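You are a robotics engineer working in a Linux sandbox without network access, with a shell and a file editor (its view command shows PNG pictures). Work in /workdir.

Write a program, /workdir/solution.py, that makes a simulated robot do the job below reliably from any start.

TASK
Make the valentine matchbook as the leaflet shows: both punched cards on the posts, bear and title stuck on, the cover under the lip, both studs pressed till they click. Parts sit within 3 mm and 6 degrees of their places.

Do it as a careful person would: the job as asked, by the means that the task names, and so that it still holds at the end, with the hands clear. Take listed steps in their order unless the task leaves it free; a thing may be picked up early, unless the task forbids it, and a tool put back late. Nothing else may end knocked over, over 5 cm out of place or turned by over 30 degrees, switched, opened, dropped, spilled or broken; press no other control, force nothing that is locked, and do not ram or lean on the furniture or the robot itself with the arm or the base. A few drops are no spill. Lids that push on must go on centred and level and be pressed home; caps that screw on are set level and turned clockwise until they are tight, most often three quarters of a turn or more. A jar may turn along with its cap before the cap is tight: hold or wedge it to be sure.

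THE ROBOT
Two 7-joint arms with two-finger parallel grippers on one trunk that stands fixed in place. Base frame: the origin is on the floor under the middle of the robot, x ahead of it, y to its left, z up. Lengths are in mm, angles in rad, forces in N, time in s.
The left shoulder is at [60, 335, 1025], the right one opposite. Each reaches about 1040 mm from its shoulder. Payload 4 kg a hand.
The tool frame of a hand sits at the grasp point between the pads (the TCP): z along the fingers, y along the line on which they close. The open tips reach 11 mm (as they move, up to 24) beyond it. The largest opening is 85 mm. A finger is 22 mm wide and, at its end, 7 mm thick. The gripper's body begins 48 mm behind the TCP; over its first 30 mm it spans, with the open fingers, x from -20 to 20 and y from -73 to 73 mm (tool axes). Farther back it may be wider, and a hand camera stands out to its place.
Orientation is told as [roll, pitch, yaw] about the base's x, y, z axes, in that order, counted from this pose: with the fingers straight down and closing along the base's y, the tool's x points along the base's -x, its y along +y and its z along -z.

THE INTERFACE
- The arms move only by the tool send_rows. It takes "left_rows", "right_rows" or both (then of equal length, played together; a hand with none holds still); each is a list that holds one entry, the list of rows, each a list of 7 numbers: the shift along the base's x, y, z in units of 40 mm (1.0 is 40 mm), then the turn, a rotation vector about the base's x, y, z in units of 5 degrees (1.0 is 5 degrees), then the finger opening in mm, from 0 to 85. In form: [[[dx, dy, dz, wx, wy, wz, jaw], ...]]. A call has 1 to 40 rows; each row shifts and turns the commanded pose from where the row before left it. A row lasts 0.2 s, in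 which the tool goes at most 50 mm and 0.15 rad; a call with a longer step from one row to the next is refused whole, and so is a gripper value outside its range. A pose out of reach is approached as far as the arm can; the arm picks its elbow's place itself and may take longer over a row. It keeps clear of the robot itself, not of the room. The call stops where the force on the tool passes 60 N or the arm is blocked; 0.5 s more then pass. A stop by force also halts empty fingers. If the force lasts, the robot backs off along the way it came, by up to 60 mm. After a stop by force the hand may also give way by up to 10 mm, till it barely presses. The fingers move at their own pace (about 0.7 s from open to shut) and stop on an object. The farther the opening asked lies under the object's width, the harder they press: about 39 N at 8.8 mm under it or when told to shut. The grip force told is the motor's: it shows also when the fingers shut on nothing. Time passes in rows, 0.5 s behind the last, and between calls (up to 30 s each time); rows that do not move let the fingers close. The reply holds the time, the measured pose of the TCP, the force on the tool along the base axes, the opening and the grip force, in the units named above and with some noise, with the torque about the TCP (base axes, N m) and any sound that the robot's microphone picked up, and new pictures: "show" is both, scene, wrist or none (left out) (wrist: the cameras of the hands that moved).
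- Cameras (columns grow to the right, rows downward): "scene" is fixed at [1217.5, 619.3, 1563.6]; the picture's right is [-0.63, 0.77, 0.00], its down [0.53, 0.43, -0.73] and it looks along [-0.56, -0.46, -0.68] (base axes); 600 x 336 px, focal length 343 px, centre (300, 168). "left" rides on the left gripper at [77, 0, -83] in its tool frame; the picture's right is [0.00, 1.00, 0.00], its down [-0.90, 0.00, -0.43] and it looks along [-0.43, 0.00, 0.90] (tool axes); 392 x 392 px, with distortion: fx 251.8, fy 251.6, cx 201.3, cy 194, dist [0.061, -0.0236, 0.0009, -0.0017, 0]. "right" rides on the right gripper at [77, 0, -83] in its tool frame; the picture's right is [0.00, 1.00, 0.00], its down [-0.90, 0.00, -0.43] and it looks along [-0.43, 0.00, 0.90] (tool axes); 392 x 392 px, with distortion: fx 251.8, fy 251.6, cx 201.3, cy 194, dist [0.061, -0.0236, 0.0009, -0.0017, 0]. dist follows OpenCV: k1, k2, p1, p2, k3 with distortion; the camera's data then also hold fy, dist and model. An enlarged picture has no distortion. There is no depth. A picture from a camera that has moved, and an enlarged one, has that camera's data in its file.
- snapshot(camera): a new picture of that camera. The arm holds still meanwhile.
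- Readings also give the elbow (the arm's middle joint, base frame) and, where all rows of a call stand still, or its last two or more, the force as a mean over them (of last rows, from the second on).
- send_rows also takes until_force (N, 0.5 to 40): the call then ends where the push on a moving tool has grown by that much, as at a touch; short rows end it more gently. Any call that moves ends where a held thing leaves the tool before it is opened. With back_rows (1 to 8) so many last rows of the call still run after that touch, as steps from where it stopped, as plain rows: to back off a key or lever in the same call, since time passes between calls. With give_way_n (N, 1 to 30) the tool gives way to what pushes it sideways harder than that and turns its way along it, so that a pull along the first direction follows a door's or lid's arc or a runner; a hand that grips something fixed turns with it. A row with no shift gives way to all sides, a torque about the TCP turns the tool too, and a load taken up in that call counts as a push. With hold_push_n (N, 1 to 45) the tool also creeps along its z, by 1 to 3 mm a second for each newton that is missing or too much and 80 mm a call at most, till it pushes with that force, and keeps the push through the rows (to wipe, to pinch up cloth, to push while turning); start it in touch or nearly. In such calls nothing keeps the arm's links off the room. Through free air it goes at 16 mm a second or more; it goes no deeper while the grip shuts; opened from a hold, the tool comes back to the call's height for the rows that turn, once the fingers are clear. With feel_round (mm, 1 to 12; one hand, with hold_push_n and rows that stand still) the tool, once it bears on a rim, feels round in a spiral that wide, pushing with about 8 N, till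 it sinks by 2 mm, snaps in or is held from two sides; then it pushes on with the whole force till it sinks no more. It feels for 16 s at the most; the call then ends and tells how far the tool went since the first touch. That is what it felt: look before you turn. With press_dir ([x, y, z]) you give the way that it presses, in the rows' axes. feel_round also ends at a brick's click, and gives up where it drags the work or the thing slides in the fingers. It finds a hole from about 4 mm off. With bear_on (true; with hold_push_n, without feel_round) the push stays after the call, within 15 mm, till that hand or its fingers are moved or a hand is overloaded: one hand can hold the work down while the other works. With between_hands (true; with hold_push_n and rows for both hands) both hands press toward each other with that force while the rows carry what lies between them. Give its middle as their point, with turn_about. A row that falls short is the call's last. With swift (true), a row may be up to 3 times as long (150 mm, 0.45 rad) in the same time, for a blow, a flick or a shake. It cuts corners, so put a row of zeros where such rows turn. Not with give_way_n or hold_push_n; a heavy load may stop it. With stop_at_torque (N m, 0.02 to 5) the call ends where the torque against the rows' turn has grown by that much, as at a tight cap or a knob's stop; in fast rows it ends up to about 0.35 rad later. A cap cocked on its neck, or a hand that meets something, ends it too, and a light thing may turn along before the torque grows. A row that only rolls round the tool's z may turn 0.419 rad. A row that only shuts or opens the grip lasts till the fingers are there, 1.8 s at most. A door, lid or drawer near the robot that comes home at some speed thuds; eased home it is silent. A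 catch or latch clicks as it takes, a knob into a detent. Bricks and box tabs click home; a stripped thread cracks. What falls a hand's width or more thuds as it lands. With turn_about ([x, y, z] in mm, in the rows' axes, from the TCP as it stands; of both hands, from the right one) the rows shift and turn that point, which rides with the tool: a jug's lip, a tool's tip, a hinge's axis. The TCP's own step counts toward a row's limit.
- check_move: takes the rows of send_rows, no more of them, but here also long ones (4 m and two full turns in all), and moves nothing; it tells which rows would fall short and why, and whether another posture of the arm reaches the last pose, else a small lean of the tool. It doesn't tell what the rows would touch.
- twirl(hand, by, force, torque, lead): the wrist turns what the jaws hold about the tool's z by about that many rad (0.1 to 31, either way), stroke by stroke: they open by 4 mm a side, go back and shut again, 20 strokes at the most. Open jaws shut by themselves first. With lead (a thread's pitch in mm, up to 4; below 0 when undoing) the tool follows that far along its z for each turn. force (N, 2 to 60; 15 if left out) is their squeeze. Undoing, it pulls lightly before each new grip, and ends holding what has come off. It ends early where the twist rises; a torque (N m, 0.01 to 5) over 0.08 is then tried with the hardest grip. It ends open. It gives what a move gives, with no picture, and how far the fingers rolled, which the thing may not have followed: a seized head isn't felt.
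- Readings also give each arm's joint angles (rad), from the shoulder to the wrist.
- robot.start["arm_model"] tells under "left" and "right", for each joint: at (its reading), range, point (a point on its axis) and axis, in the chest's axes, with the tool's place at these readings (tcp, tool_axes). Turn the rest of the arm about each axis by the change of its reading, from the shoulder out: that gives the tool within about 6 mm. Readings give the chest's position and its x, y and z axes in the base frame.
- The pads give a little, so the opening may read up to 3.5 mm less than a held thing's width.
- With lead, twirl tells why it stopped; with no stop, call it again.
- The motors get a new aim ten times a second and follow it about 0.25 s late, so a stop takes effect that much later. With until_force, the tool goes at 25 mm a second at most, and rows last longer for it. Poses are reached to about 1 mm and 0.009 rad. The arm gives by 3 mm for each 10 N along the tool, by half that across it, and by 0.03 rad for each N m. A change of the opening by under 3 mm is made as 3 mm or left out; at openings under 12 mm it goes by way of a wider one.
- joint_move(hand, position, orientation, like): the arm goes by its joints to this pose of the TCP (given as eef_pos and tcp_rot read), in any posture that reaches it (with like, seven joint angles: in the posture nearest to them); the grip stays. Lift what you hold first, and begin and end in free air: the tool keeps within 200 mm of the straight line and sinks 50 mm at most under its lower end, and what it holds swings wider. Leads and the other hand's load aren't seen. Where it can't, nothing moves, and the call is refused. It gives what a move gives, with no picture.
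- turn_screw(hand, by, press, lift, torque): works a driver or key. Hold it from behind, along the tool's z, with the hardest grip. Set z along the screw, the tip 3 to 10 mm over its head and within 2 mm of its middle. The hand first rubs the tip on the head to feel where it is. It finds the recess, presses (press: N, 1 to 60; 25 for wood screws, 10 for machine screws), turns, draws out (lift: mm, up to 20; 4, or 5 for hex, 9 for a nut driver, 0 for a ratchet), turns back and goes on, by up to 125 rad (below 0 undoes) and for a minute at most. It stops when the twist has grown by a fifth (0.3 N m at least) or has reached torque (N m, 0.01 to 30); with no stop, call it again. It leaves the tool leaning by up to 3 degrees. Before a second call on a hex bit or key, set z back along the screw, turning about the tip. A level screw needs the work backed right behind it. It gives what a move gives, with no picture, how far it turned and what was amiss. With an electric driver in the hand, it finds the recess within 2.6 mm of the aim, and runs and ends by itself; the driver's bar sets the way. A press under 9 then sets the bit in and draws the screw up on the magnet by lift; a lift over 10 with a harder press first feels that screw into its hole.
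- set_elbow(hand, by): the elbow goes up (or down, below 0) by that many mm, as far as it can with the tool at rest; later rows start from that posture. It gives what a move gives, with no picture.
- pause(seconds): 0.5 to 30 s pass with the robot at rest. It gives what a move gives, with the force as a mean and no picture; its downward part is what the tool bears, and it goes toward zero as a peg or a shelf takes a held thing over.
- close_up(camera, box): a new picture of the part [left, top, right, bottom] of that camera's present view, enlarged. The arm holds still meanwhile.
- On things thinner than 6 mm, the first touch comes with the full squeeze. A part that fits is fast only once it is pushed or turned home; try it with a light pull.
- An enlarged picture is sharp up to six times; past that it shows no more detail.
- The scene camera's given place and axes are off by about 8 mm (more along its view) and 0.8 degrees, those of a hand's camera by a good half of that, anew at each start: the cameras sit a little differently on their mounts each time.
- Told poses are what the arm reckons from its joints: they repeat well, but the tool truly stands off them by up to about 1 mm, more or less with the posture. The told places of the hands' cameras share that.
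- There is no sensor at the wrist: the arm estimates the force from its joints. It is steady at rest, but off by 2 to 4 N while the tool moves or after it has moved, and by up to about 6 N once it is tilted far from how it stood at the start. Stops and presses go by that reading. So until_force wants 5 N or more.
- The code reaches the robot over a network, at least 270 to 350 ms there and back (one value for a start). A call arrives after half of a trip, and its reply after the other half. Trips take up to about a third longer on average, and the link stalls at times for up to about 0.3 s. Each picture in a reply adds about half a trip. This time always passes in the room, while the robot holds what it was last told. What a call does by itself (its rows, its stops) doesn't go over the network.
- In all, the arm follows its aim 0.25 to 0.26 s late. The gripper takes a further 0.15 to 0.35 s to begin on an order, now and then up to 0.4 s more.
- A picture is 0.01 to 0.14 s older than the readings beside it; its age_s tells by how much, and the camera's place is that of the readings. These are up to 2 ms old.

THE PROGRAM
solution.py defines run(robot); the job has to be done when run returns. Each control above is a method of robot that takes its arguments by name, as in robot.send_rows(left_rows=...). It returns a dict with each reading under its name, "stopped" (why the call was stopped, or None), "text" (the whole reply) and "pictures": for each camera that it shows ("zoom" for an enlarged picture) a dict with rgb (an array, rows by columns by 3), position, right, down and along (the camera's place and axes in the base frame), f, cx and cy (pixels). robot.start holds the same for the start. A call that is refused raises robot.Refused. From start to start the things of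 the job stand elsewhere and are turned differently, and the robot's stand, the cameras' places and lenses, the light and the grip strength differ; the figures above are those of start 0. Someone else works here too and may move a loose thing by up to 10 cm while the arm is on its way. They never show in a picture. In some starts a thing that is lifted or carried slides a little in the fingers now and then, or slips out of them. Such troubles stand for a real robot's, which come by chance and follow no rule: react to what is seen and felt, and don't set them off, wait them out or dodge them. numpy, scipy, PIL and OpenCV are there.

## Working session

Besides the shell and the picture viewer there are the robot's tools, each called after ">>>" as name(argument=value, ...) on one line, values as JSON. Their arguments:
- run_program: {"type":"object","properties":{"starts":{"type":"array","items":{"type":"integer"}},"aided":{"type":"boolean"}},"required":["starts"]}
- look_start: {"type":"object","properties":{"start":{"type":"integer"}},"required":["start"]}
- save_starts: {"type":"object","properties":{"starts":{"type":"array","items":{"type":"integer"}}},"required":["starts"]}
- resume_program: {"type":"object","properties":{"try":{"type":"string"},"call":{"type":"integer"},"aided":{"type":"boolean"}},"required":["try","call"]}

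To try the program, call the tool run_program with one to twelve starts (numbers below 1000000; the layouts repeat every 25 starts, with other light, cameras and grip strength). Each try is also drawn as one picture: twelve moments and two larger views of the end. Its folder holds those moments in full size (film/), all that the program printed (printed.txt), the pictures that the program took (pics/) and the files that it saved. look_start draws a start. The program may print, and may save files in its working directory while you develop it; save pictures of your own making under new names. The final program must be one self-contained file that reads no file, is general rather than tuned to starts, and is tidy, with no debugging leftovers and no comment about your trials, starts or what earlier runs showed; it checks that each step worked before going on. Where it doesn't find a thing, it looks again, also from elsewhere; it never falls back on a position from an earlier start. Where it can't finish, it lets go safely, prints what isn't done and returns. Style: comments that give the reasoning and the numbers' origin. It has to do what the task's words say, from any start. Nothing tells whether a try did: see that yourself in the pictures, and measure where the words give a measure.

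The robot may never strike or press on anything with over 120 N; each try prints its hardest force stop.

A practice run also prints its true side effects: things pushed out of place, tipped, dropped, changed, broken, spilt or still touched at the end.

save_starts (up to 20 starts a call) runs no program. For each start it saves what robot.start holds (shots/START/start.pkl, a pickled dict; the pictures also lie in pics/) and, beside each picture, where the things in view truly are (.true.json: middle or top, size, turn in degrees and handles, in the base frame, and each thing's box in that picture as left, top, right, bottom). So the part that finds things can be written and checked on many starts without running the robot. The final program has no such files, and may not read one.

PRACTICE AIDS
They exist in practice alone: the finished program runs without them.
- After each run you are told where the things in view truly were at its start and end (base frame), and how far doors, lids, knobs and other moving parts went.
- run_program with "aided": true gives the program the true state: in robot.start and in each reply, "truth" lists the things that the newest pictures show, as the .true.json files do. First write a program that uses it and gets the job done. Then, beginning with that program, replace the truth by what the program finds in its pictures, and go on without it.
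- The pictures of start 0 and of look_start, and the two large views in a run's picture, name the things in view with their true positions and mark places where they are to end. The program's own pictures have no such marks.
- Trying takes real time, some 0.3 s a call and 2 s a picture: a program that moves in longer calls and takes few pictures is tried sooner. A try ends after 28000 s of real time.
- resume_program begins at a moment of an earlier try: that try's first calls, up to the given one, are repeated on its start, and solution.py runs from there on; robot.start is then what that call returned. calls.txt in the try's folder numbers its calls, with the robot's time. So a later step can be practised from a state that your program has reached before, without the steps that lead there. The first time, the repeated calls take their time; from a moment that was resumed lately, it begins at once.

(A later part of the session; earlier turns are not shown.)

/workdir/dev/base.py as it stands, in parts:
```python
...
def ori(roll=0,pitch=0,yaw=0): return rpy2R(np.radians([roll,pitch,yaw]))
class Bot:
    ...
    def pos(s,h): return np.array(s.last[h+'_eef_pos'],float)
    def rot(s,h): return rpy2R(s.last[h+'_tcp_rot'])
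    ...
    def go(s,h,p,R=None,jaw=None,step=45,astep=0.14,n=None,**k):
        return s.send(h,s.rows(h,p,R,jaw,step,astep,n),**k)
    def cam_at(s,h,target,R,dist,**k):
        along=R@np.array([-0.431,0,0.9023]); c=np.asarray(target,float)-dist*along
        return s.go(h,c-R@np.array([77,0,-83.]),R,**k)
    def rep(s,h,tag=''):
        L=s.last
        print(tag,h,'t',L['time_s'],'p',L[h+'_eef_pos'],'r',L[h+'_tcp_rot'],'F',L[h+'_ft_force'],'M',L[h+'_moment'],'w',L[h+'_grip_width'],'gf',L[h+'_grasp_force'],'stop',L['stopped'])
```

>>> run_program(starts=[0], aided=true)

```text
start 0: the program ran to its end; ended at 27 s after 19 calls; force stops 0; side effects: none; picture: runs/002_start0/film.png
truly, at the start (base frame, mm): blue punched card middle [675.0, 155.0, 771.0], turned 178.0 degrees; pink punched card middle [675.0, -275.0, 771.0], turned -178.0 degrees; padded bear sticker middle [580.0, 139.0, 771.0], turned -180.0 degrees; padded title sticker middle [580.0, -295.0, 771.0], turned -180.0 degrees; red press stud middle [496.0, -331.0, 757.0], turned -90.0 degrees; red press stud middle [743.0, -141.0, 758.0], turned -2.0 degrees; matchbook wrap lip middle [640.0, 41.0, 768.0], turned to 0.0 degrees (shut 90.0, open 0.0); matchbook wrap front cover middle [640.0, -133.0, 768.0], turned to -0.0 degrees (shut 90.0, open 0.0); matchbook wrap foot fold middle [640.0, 26.0, 768.0], turned to 0.0 degrees (shut 90.0, open 0.0); matchbook wrap spine middle [640.0, -85.0, 768.0], turned to -0.0 degrees (shut 90.0, open 0.0); matchbook wrap middle [640.0, -30.0, 768.0], turned -180.0 degrees; grey project board middle [635.0, -60.0, 760.0], turned -90.0 degrees
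truly, at the end (base frame, mm): blue punched card middle [675.0, 155.0, 771.0], turned 178.0 degrees; pink punched card middle [675.0, -275.0, 771.0], turned -178.0 degrees; padded bear sticker middle [580.0, 139.0, 771.0], turned -180.0 degrees; padded title sticker middle [580.0, -295.0, 771.0], turned -180.0 degrees; matchbook wrap middle [640.0, -30.0, 768.0], turned -180.0 degrees; matchbook wrap spine middle [640.0, -85.0, 768.0], turned to -0.0 degrees (shut 90.0, open 0.0); matchbook wrap foot fold middle [640.0, 26.0, 768.0], turned to 0.0 degrees (shut 90.0, open 0.0); grey project board middle [635.0, -60.0, 760.0], turned -90.0 degrees; matchbook wrap lip middle [640.0, 41.0, 768.0], turned to 0.0 degrees (shut 90.0, open 0.0); matchbook wrap front cover middle [640.0, -133.0, 768.0], turned to -0.0 degrees (shut 90.0, open 0.0); floral card scrap middle [836.0, -203.0, 756.0], turned -92.0 degrees; decorated library card middle [918.0, -128.0, 765.0], turned -68.0 degrees; black craft mat middle [949.0, -100.0, 753.0], turned -90.0 degrees; envelope cutout middle [913.0, 135.0, 757.0], turned -90.0 degrees; matchbook leaflet middle [635.0, 478.0, 883.0], turned -95.0 degrees; black jar lid middle [963.0, 58.0, 769.0], turned -89.0 degrees
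truly, parts that move: matchbook wrap lip turns from 90 (shut) to 0 (open) degrees: 0 at the start, 0 to 0 on the way, 0 at the end; matchbook wrap front cover turns from 90 (shut) to 0 (open) degrees: -0 at the start, -0 to -0 on the way, -0 at the end; matchbook wrap foot fold turns from 90 (shut) to 0 (open) degrees: 0 at the start, 0 to 0 on the way, 0 at the end; matchbook wrap spine turns from 90 (shut) to 0 (open) degrees: -0 at the start, -0 to -0 on the way, -0 at the end
 left t 3.3 p [386.2, 479.6, 1027.5] r [-0.003, -0.698, -0.002] F [-1.3, 0.3, 1.1] M [-0.1, 0.03, 0.05] w 85.3 gf 0.0 stop None
time_s: 3.3
left_eef_pos: [386.2, 479.6, 1027.5]
left_tcp_rot: [-0.003, -0.698, -0.002]
left_ft_force: [-1.3, 0.3, 1.1]
left_moment: [-0.1, 0.03, 0.05]
left_grip_width: 85.3
left_grasp_force: 0.0
left_joint angles: [0.757, -0.618, 1.018, 2.34, 0.607, 0.518, 3.06]
left_elbow: [-108.0, 500.8, 1371.0]
right_eef_pos: [401.0, -224.4, 1101.4]
right_tcp_rot: [0.002, -0.002, 0.0]
right_ft_force: [0.2, 0.8, 0.3]
right_moment: [-0.11, 0.14, -0.09]
right_grip_width: 85.3
right_grasp_force: 0.0
right_joint angles: [-0.663, 0.302, -1.272, 1.543, 0.288, 1.508, 2.527]
right_elbow: [147.9, -411.1, 1428.1]
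left joints allow a turn about the tool's z of: [0.698, -6.283]
chest position: [-0.1, 0.0, 1024.8]
chest axes: [[1.0, 0.0001, 0.0], [-0.0001, 1.0, 0.0], [0.0, 0.0, 1.0]]
taken
1.99 times; it has an f, cx and cy of its own {'position': array([ 273.4,  480.2, 1042.7]), 'right': array([1.9e-03, 1.0e+00, 2.0e-04]), 'down': array([ 0.4116, -0.001 ,  0.9114]), 'along': array([ 0.9114, -0.0017, -0.4116]), 'f': 501.2, 'cx': 19.6, 'cy': 87.5, 'age_s': 0.039, 'rgb': (392, 392, 3)}
 right t 10.8 p [631.3, -260.1, 897.4] r [0.002, 0.265, -0.002] F [2.2, -0.3, 2.4] M [0.05, 0.28, 0.02] w 85.3 gf 0.1 stop None
 right t 14.1 p [641.2, -99.9, 895.3] r [-0.002, 0.262, -0.002] F [-0.1, 1.1, 3.9] M [-0.1, -0.11, -0.02] w 85.3 gf 0.0 stop None
 right t 23.2 p [638.8, -40.3, 894.6] r [0.009, 0.25, 0.002] F [0.2, 0.3, 3.9] M [-0.09, -0.04, 0.19] w 85.3 gf 0.0 stop None
 right t 26.1 p [636.4, -31.5, 894.6] r [0.004, 0.241, 0.0] F [-0.1, -0.6, 3.5] M [0.09, -0.04, -0.04] w 85.3 gf 0.0 stop None
```

```bash
cd /workdir; ls runs/002_start0 runs/002_start0/*/; cat runs/002_start0/calls.txt
```

```text
runs/002_start0:
calls.txt
film
film.png
pics
printed.txt
solution.py

runs/002_start0/film/:
00_0s.png
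01_0s.png
02_5s.png
03_5s.png
04_5s.png
05_11s.png
06_11s.png
07_23s.png
08_23s.png
09_23s.png
10_27s.png
11_27s.png

runs/002_start0/pics/:
000_left.json
000_left.png
000_right.json
000_right.png
000_scene.json
000_scene.png
002_left.json
002_left.png
003_zoom.json
003_zoom.png
004_zoom.json
004_zoom.png
005_zoom.json
005_zoom.png
007_zoom.json
007_zoom.png
011_right.json
011_right.png
012_zoom.json
012_zoom.png
014_right.json
014_right.png
015_zoom.json
015_zoom.png
018_right.json
018_right.png
019_zoom.json
019_zoom.png
021_right.json
021_right.png
022_zoom.json
022_zoom.png
1 3.3 s send_rows
2 3.6 s snapshot
3 4.1 s close_up
4 4.6 s close_up
5 5.1 s close_up
6 5.6 s close_up
7 7.8 s send_rows
8 10.8 s send_rows
9 11.1 s snapshot
10 11.6 s close_up
11 14.1 s send_rows
12 14.4 s snapshot
13 14.9 s close_up
14 23.2 s send_rows
15 23.6 s snapshot
16 24.0 s close_up
17 26.1 s send_rows
18 26.4 s snapshot
19 26.9 s close_up
```

View /workdir/runs/002_start0/film.png

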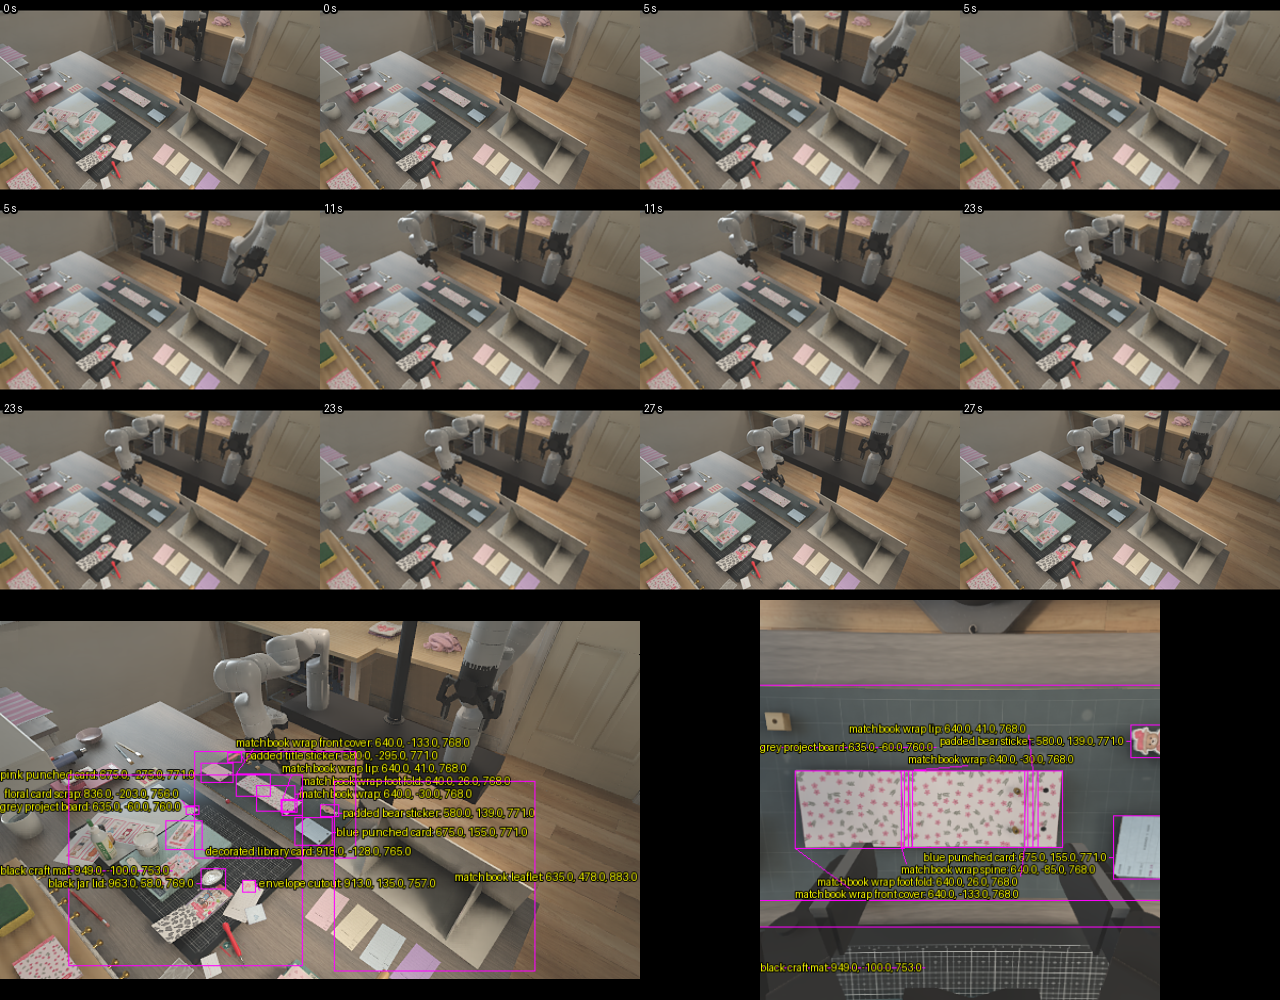

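```bash
cd /workdir; cat > dev/mont.py <<'EOF'
import sys
from PIL import Image, ImageDraw
out=sys.argv[1]; cols=int(sys.argv[2]); sc=float(sys.argv[3]); fs=sys.argv[4:]
ims=[Image.open(f).convert('RGB') for f in fs]
w=int(max(i.width for i in ims)*sc); h=int(max(i.height for i in ims)*sc)
rows=(len(ims)+cols-1)//cols
M=Image.new('RGB',(w*cols,h*rows))
for k,(i,f) in enumerate(zip(ims,fs)):
    i=i.resize((int(i.width*sc),int(i.height*sc)),Image.LANCZOS)
    ImageDraw.Draw(i).text((3,3),f.split('/')[-1],fill=(255,255,0))
    M.paste(i,((k%cols)*w,(k//cols)*h))
M.save(out)
EOF
P=runs/002_start0/pics; python3 dev/mont.py /tmp/a.png 2 2 $P/003_zoom.png $P/004_zoom.png $P/005_zoom.png $P/007_zoom.png;  python3 dev/mont.py /tmp/b.png 1 3 $P/002_left.png; python3 dev/mont.py /tmp/c.png 2 2 $P/011_right.png $P/012_zoom.png $P/014_right.png $P/015_zoom.png; python3 dev/mont.py /tmp/d.png 2 2 $P/018_right.png $P/019_zoom.png
```

```text
(no output)
```

View /tmp/a.png

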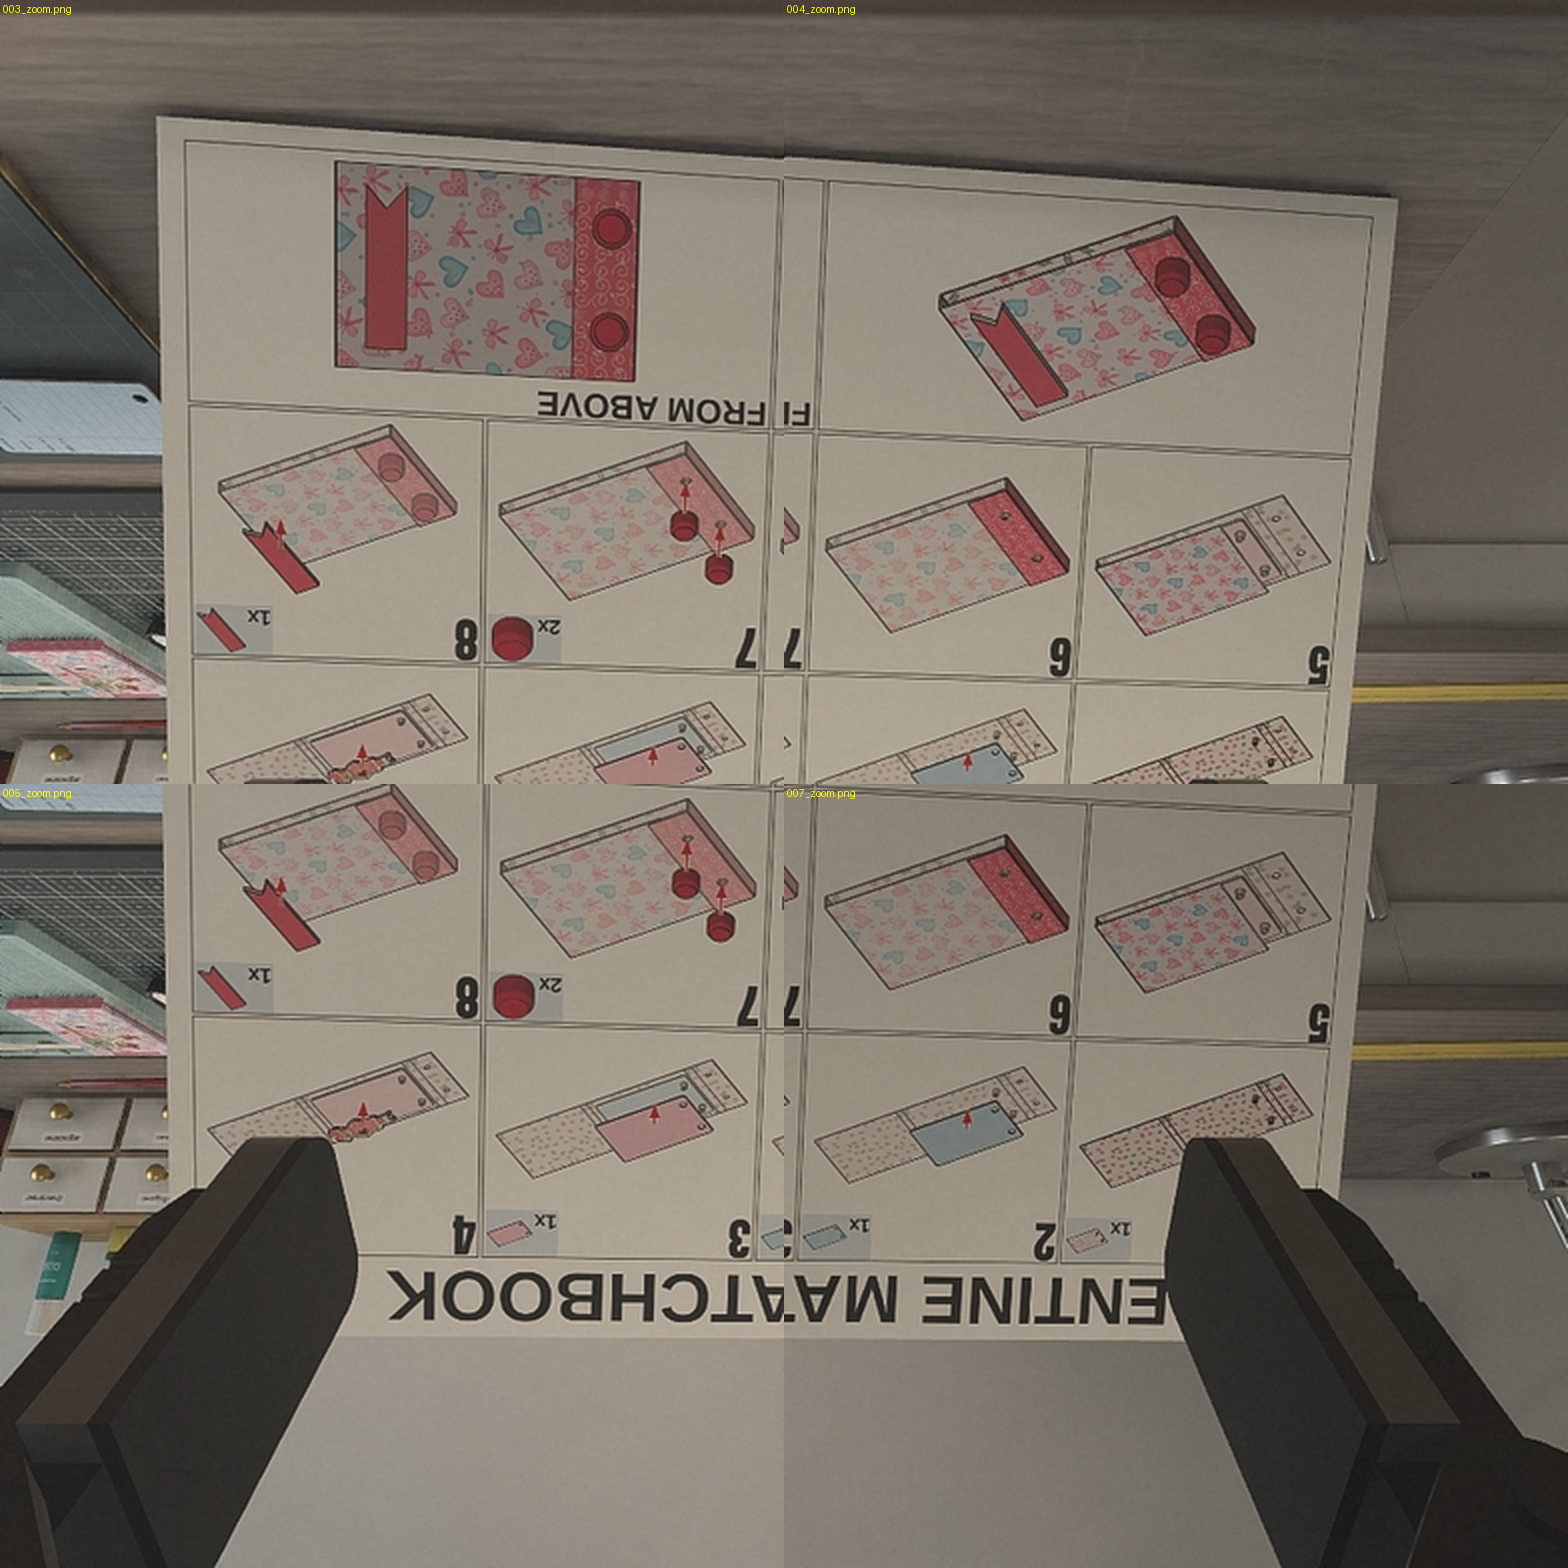

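View /tmp/b.png

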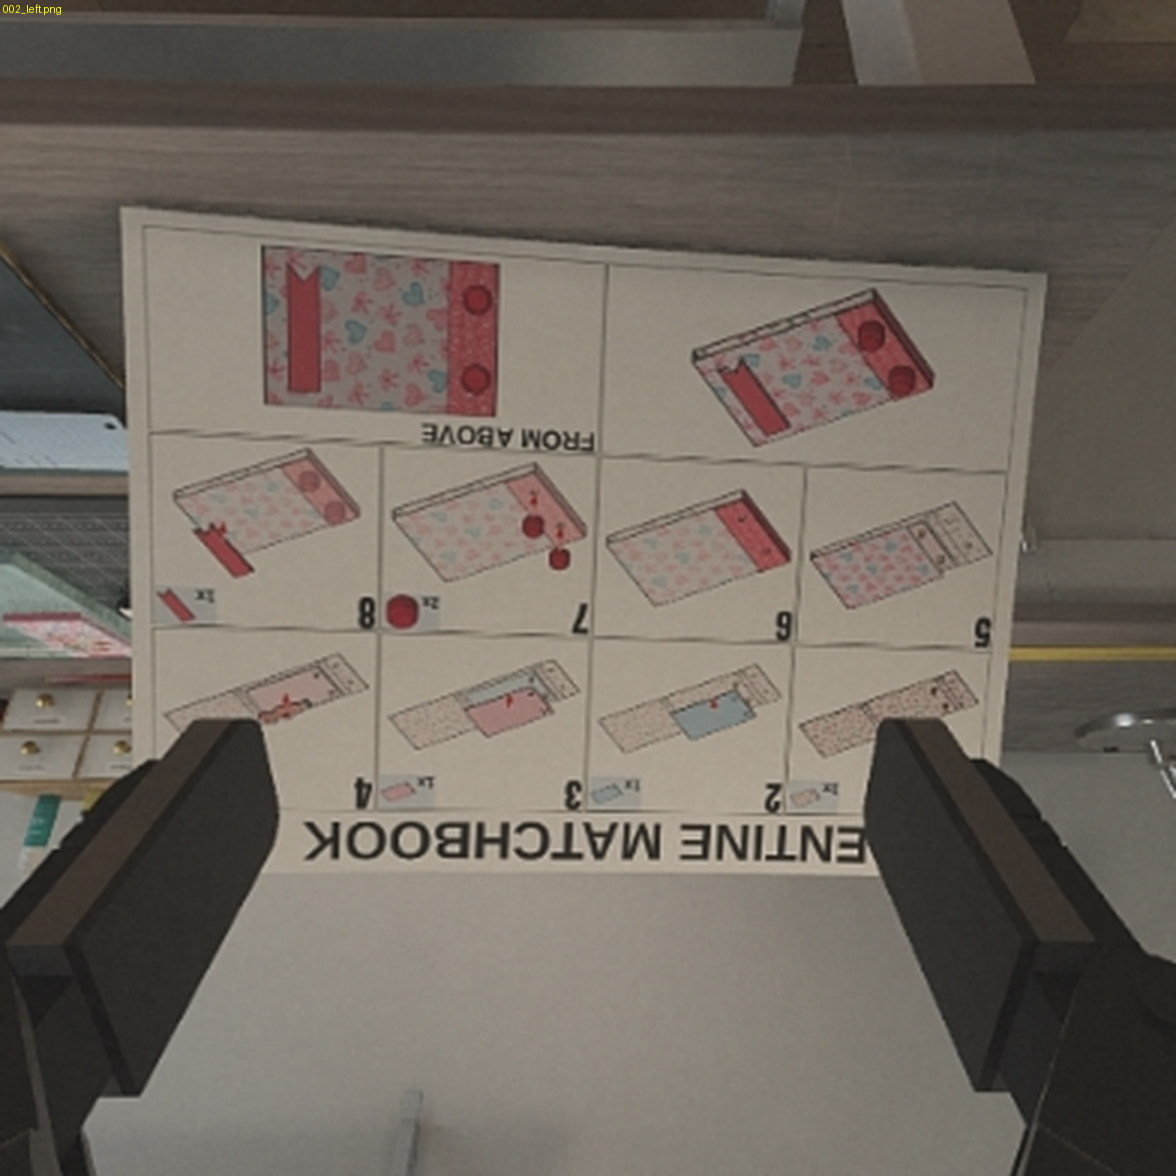

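View /tmp/c.png

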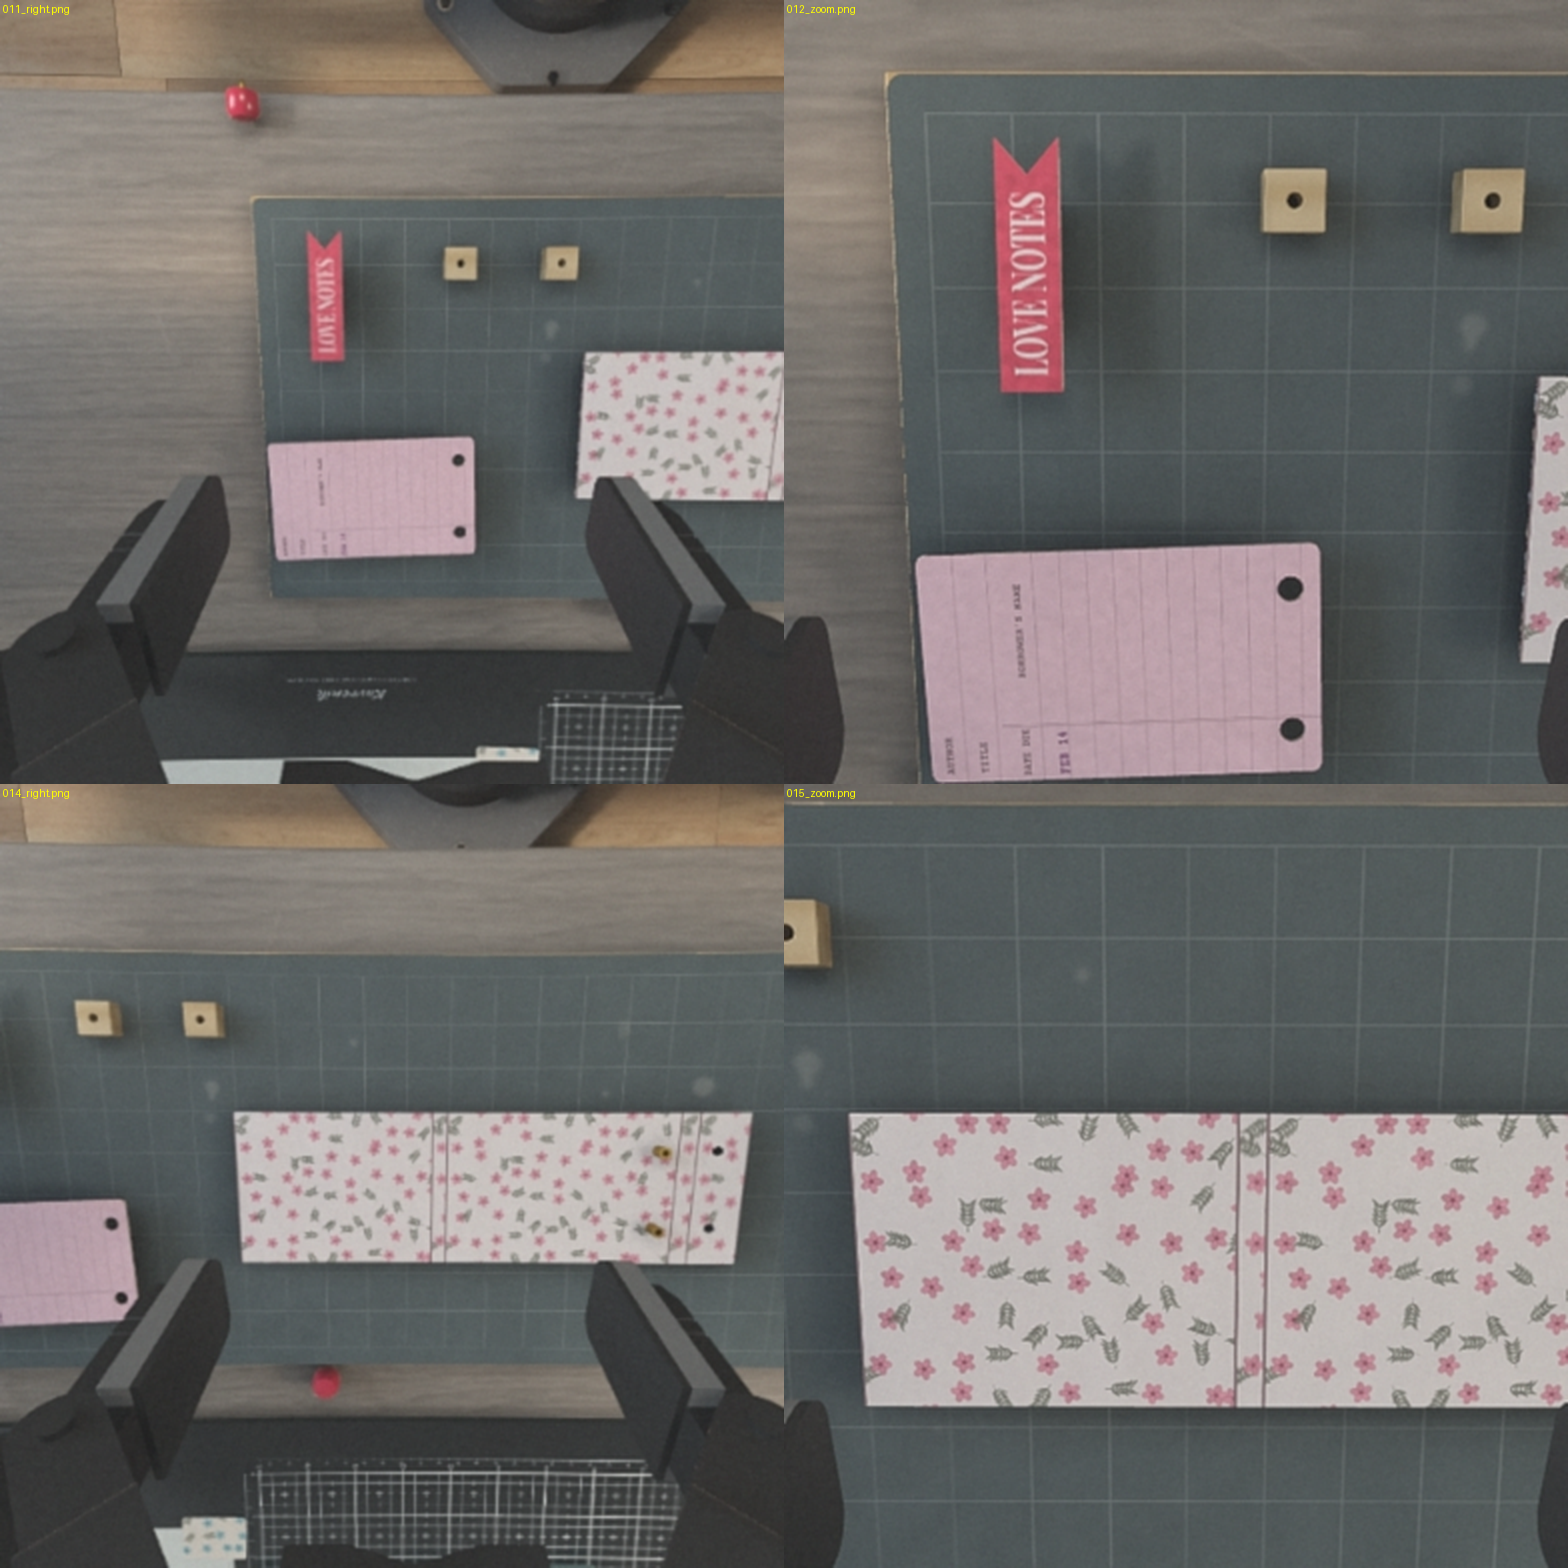

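```bash
cd /workdir; cat > dev/e1.py <<'EOF'
def project(p,X):
    d=np.asarray(X,float)-p['position']; x=d@p['right']/(d@p['along']); y=d@p['down']/(d@p['along'])
    return np.array([p['cx']+p['f']*x,p['cy']+p['f']*y])
def run(robot):
    b=Bot(robot)
    R=ori(0,-35,0)
    b.go('left',[428,167,1106],jaw=85)
    b.cam_at('left',[620,480,925],R,340)
    b.rep('left')
    r=robot.snapshot(camera='left')
    for y in (20,90,160,230):
      for x in (40,110,180,250):
        r=robot.close_up(camera='left',box=[x,y,x+90,y+90])
    b.go('left',[400,400,1100],ori())
    print(robot.check_move(right_rows=[b.rows('right',[640,50,895],ori(0,15,0),n=5)])['text'])
    print(robot.check_move(right_rows=[b.rows('right',[640,150,895],ori(0,0,0),n=5)])['text'])
EOF
cat dev/base.py dev/e1.py > solution.py; cat runs/002_start0/printed.txt | tail -5
```

```text
1.99 times; it has an f, cx and cy of its own {'position': array([ 273.4,  480.2, 1042.7]), 'right': array([1.9e-03, 1.0e+00, 2.0e-04]), 'down': array([ 0.4116, -0.001 ,  0.9114]), 'along': array([ 0.9114, -0.0017, -0.4116]), 'f': 501.2, 'cx': 19.6, 'cy': 87.5, 'age_s': 0.039, 'rgb': (392, 392, 3)}
 right t 10.8 p [631.3, -260.1, 897.4] r [0.002, 0.265, -0.002] F [2.2, -0.3, 2.4] M [0.05, 0.28, 0.02] w 85.3 gf 0.1 stop None
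 right t 14.1 p [641.2, -99.9, 895.3] r [-0.002, 0.262, -0.002] F [-0.1, 1.1, 3.9] M [-0.1, -0.11, -0.02] w 85.3 gf 0.0 stop None
 right t 23.2 p [638.8, -40.3, 894.6] r [0.009, 0.25, 0.002] F [0.2, 0.3, 3.9] M [-0.09, -0.04, 0.19] w 85.3 gf 0.0 stop None
 right t 26.1 p [636.4, -31.5, 894.6] r [0.004, 0.241, 0.0] F [-0.1, -0.6, 3.5] M [0.09, -0.04, -0.04] w 85.3 gf 0.0 stop None
```

>>> run_program(starts=[0])

```text
start 0: the program ran to its end; ended at 17 s after 22 calls; force stops 0; side effects: none; picture: runs/003_start0/film.png
truly, at the start (base frame, mm): blue punched card middle [675.0, 155.0, 771.0], turned 178.0 degrees; pink punched card middle [675.0, -275.0, 771.0], turned -178.0 degrees; padded bear sticker middle [580.0, 139.0, 771.0], turned -180.0 degrees; padded title sticker middle [580.0, -295.0, 771.0], turned -180.0 degrees; red press stud middle [496.0, -331.0, 757.0], turned -90.0 degrees; red press stud middle [743.0, -141.0, 758.0], turned -2.0 degrees; matchbook wrap lip middle [640.0, 41.0, 768.0], turned to 0.0 degrees (shut 90.0, open 0.0); matchbook wrap front cover middle [640.0, -133.0, 768.0], turned to -0.0 degrees (shut 90.0, open 0.0); matchbook wrap foot fold middle [640.0, 26.0, 768.0], turned to 0.0 degrees (shut 90.0, open 0.0); matchbook wrap spine middle [640.0, -85.0, 768.0], turned to -0.0 degrees (shut 90.0, open 0.0); matchbook wrap middle [640.0, -30.0, 768.0], turned -180.0 degrees; grey project board middle [635.0, -60.0, 760.0], turned -90.0 degrees
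truly, at the end (base frame, mm): blue punched card middle [675.0, 155.0, 771.0], turned 178.0 degrees; pink punched card middle [675.0, -275.0, 771.0], turned -178.0 degrees; padded bear sticker middle [580.0, 139.0, 771.0], turned -180.0 degrees; padded title sticker middle [580.0, -295.0, 771.0], turned -180.0 degrees; red press stud middle [496.0, -331.0, 757.0], turned -90.0 degrees; red press stud middle [743.0, -141.0, 758.0], turned -2.0 degrees; matchbook leaflet middle [635.0, 478.0, 883.0], turned -95.0 degrees; matchbook wrap front cover middle [640.0, -133.0, 768.0], turned to -0.0 degrees (shut 90.0, open 0.0); matchbook wrap spine middle [640.0, -85.0, 768.0], turned to -0.0 degrees (shut 90.0, open 0.0); grey project board middle [635.0, -60.0, 760.0], turned -90.0 degrees
truly, parts that move: matchbook wrap lip turns from 90 (shut) to 0 (open) degrees: 0 at the start, 0 to 0 on the way, 0 at the end; matchbook wrap front cover turns from 90 (shut) to 0 (open) degrees: -0 at the start, -0 to -0 on the way, -0 at the end; matchbook wrap foot fold turns from 90 (shut) to 0 (open) degrees: 0 at the start, 0 to 0 on the way, 0 at the end; matchbook wrap spine turns from 90 (shut) to 0 (open) degrees: -0 at the start, -0 to -0 on the way, -0 at the end
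 left t 6.1 p [434.6, 479.1, 1067.8] r [0.0, -0.607, -0.002] F [-1.5, -1.7, 0.2] M [0.15, -0.06, 0.18] w 85.3 gf 0.1 stop None
right hand would fall short: row 5 (row 5: joint 4 at its end (1 is at the shoulder); short by 54.0 mm and 0.052 rad; no clear posture reaches the last pose from here; it does with the tool turned by [0.349, -0.367, -0.105] rad about the base axes)
right hand would fall short: row 5 (row 5: joint 4 at its end (1 is at the shoulder); short by 50.0 mm and 0.0 rad; no clear posture reaches the last pose from here; it does with the tool turned by [0.524, 0.0, 0.0] rad about the base axes)
```

```bash
cd /workdir; cat > dev/stitch.py <<'EOF'
import sys,json,glob,numpy as np,cv2
fs=sorted(glob.glob(sys.argv[1]+'/pics/*zoom.png'))
S=np.zeros((1500,1600,3),np.uint8)
for f in fs:
    j=json.load(open(f[:-3]+'json')); im=cv2.imread(f)
    F=1100; k=F/j['f']
    M=np.array([[k,0,800-k*j['cx']],[0,k,800-k*j['cy']]])
    w=cv2.warpAffine(im,M,(1600,1500),flags=cv2.INTER_CUBIC); m=cv2.warpAffine(np.ones(im.shape[:2],np.uint8),M,(1600,1500),flags=cv2.INTER_NEAREST)
    m=cv2.erode(m,np.ones((7,7)))
    S[m>0]=w[m>0]
cv2.imwrite('/tmp/a.png',np.clip(S[::-1,::-1].astype(float)*1.4,0,255).astype(np.uint8))
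EOF
python3 dev/stitch.py runs/003_start0
```

```text
(no output)
```

View /tmp/a.png

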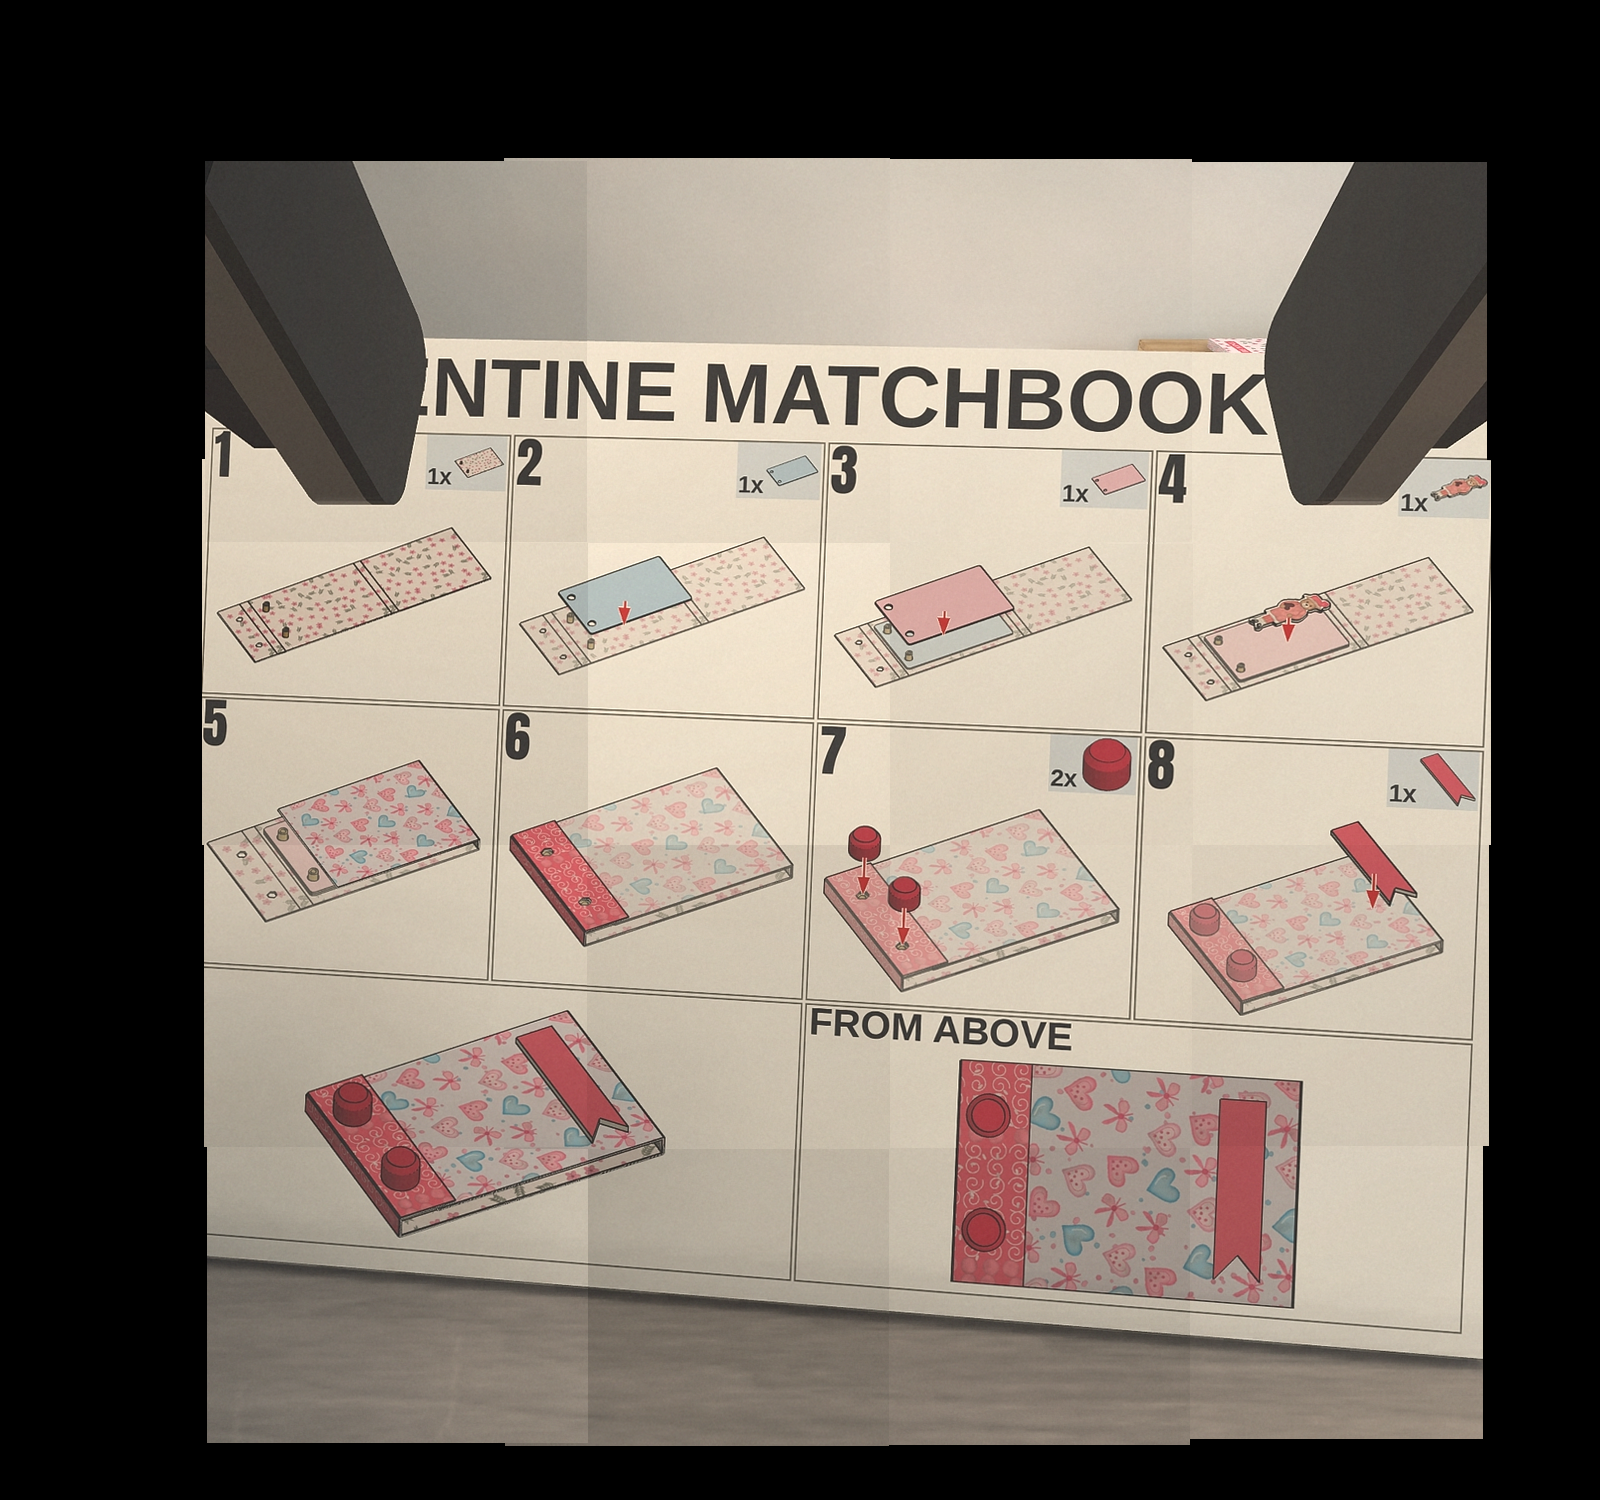

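```bash
cd /workdir; cat >> dev/base.py <<'EOF'
def project(p,X):
    d=np.asarray(X,float)-p['position']; z=d@p['along']; x=d@p['right']/z; y=d@p['down']/z
    if 'dist' in p and p['dist'] is not None:
        k1,k2,p1,p2,k3=p['dist']; r2=x*x+y*y; g=1+k1*r2+k2*r2*r2+k3*r2**3
        x,y=x*g+2*p1*x*y+p2*(r2+2*x*x), y*g+p1*(r2+2*y*y)+2*p2*x*y
    return np.stack([p['cx']+p['f']*x,p['cy']+p.get('fy',p['f'])*y],-1)
def zoom(b,h,X,half):
    R=b.rot(h); p=dict(b.r.start['pictures'][h]) if h in b.r.start.get('pictures',{}) else dict(f=251.8,cx=201.3,cy=194.)
    p.update(position=b.pos(h)+R@[77,0,-83],right=R@[0,1,0],down=R@[-.9023,0,-.431],along=R@[-.431,0,.9023])
    u=np.clip(project(p,X),half,391-half)
    return b.r.close_up(camera=h,box=[int(u[0]-half),int(u[1]-half),int(u[0]+half),int(u[1]+half)])['pictures']['zoom']
EOF
cat > dev/e1.py <<'EOF'
def run(robot):
    b=Bot(robot)
    R=ori(0,-35,0)
    b.cam_at('left',[620,400,945],R,230)
    b.rep('left')
    r=robot.snapshot(camera='left')
    for y in (150,190,230):
      for x in (70,110,170,230):
        r=robot.close_up(camera='left',box=[x,y,x+66,y+66])
    b.go('left',[400,300,1100],ori())
    R=ori(0,-50,0)
    b.cam_at('left',[580,140,765],R,200); b.rep('left')
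    robot.snapshot(camera='left')
    zoom(b,'left',[580,140,765],60); zoom(b,'left',[675,155,765],60); zoom(b,'left',[640,20,765],60)
    b.go('left',[400,300,1100],ori())
    b.cam_at('right',[580,-280,765],R,200); b.rep('right')
    robot.snapshot(camera='right')
    zoom(b,'right',[580,-295,765],50); zoom(b,'right',[675,-275,765],50); zoom(b,'right',[496,-331,757],35); zoom(b,'right',[743,-141,757],33)
    b.cam_at('right',[610,-80,765],R,230); b.rep('right')
    robot.snapshot(camera='right')
    zoom(b,'right',[620,-130,765],60); zoom(b,'right',[620,-40,765],60); zoom(b,'right',[620,30,765],50)
    b.go('right',[500,-300,950],ori())
    b.cam_at('right',[496,-331,757],ori(0,15,0),160); b.rep('right')
    zoom(b,'right',[496,-331,757],35)
EOF
cat dev/base.py dev/e1.py > solution.py
```

```text
(no output)
```

>>> run_program(starts=[0], aided=true)

```text
start 0: the program ran to its end; ended at 35 s after 35 calls; force stops 0; side effects: none; picture: runs/004_start0/film.png
truly, at the start (base frame, mm): blue punched card middle [675.0, 155.0, 771.0], turned 178.0 degrees; pink punched card middle [675.0, -275.0, 771.0], turned -178.0 degrees; padded bear sticker middle [580.0, 139.0, 771.0], turned -180.0 degrees; padded title sticker middle [580.0, -295.0, 771.0], turned -180.0 degrees; red press stud middle [496.0, -331.0, 757.0], turned -90.0 degrees; red press stud middle [743.0, -141.0, 758.0], turned -2.0 degrees; matchbook wrap lip middle [640.0, 41.0, 768.0], turned to 0.0 degrees (shut 90.0, open 0.0); matchbook wrap front cover middle [640.0, -133.0, 768.0], turned to -0.0 degrees (shut 90.0, open 0.0); matchbook wrap foot fold middle [640.0, 26.0, 768.0], turned to 0.0 degrees (shut 90.0, open 0.0); matchbook wrap spine middle [640.0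, -85.0, 768.0], turned to -0.0 degrees (shut 90.0, open 0.0); matchbook wrap middle [640.0, -30.0, 768.0], turned -180.0 degrees; grey project board middle [635.0, -60.0, 760.0], turned -90.0 degrees
truly, at the end (base frame, mm): blue punched card middle [675.0, 155.0, 771.0], turned 178.0 degrees; pink punched card middle [675.0, -275.0, 771.0], turned -178.0 degrees; padded bear sticker middle [580.0, 139.0, 771.0], turned -180.0 degrees; padded title sticker middle [580.0, -295.0, 771.0], turned -180.0 degrees; red press stud middle [496.0, -331.0, 757.0], turned -90.0 degrees; matchbook wrap front cover middle [640.0, -133.0, 768.0], turned to -0.0 degrees (shut 90.0, open 0.0); grey project board middle [635.0, -60.0, 760.0], turned -90.0 degrees; matchbook wrap middle [640.0, -30.0, 768.0], turned -180.0 degrees; sticker backing middle [825.0, -455.0, 750.0], turned -90.0 degrees; floral card scrap middle [836.0, -203.0, 756.0], turned -92.0 degrees; matchbook wrap foot fold middle [640.0, 26.0, 768.0], turned to 0.0 degrees (shut 90.0, open 0.0); matchbook leaflet middle [635.0, 478.0, 883.0], turned -95.0 degrees; matchbook wrap lip middle [640.0, 41.0, 768.0], turned to 0.0 degrees (shut 90.0, open 0.0); wash brush middle [785.0, -652.0, 754.0], turned 93.0 degrees; glue brush middle [815.0, -642.0, 754.0], turned 82.0 degrees
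truly, parts that move: matchbook wrap lip turns from 90 (shut) to 0 (open) degrees: 0 at the start, 0 to 0 on the way, 0 at the end; matchbook wrap front cover turns from 90 (shut) to 0 (open) degrees: -0 at the start, -0 to -0 on the way, -0 at the end; matchbook wrap foot fold turns from 90 (shut) to 0 (open) degrees: 0 at the start, 0 to 0 on the way, 0 at the end; matchbook wrap spine turns from 90 (shut) to 0 (open) degrees: -0 at the start, -0 to -0 on the way, -0 at the end
 left t 2.7 p [529.8, 399.5, 1034.1] r [-0.007, -0.607, -0.002] F [-1.8, 1.5, -0.4] M [-0.21, -0.11, -0.17] w 85.3 gf 0.0 stop None
 left t 14.6 p [499.2, 138.9, 820.0] r [0.002, -0.866, 0.002] F [-0.1, 0.2, 0.2] M [-0.05, 0.16, 0.01] w 85.3 gf 0.0 stop None
 right t 23.6 p [483.6, -271.2, 866.1] r [0.003, -0.729, 0.0] F [2.6, 0.8, 2.9] M [-0.04, 0.51, -0.2] w 85.3 gf 0.0 stop None
 right t 27.8 p [500.2, -80.0, 827.9] r [-0.009, -0.872, 0.004] F [1.3, 0.6, 0.8] M [-0.02, 0.24, -0.29] w 85.3 gf 0.0 stop None
 right t 34.2 p [518.1, -331.3, 812.6] r [-0.002, 0.266, 0.005] F [1.9, 1.8, 2.8] M [-0.2, 0.31, 0.14] w 85.3 gf 0.2 stop None
```

```bash
cd /workdir; ls runs/004_start0/pics/*.png | xargs -n1 basename | tr '\n' ' '; P=runs/004_start0/pics; F=($(ls $P/*.png | tail -n +5)); python3 dev/mont.py /tmp/a.png 4 1 ${F[@]:0:12}; python3 dev/mont.py /tmp/b.png 3 1.4 ${F[@]:12:9};  python3 dev/mont.py /tmp/c.png 3 1.4 ${F[@]:21}
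```

```text
000_left.png 000_right.png 000_scene.png 002_left.png 003_zoom.png 004_zoom.png 005_zoom.png 006_zoom.png 007_zoom.png 009_zoom.png 010_zoom.png 011_zoom.png 012_zoom.png 013_zoom.png 014_zoom.png 015_zoom.png 019_left.png 020_zoom.png 021_zoom.png 023_zoom.png 027_right.png 028_zoom.png 029_zoom.png 030_zoom.png 031_zoom.png 033_right.png 034_zoom.png 035_zoom.png 037_zoom.png 041_zoom.png 
```

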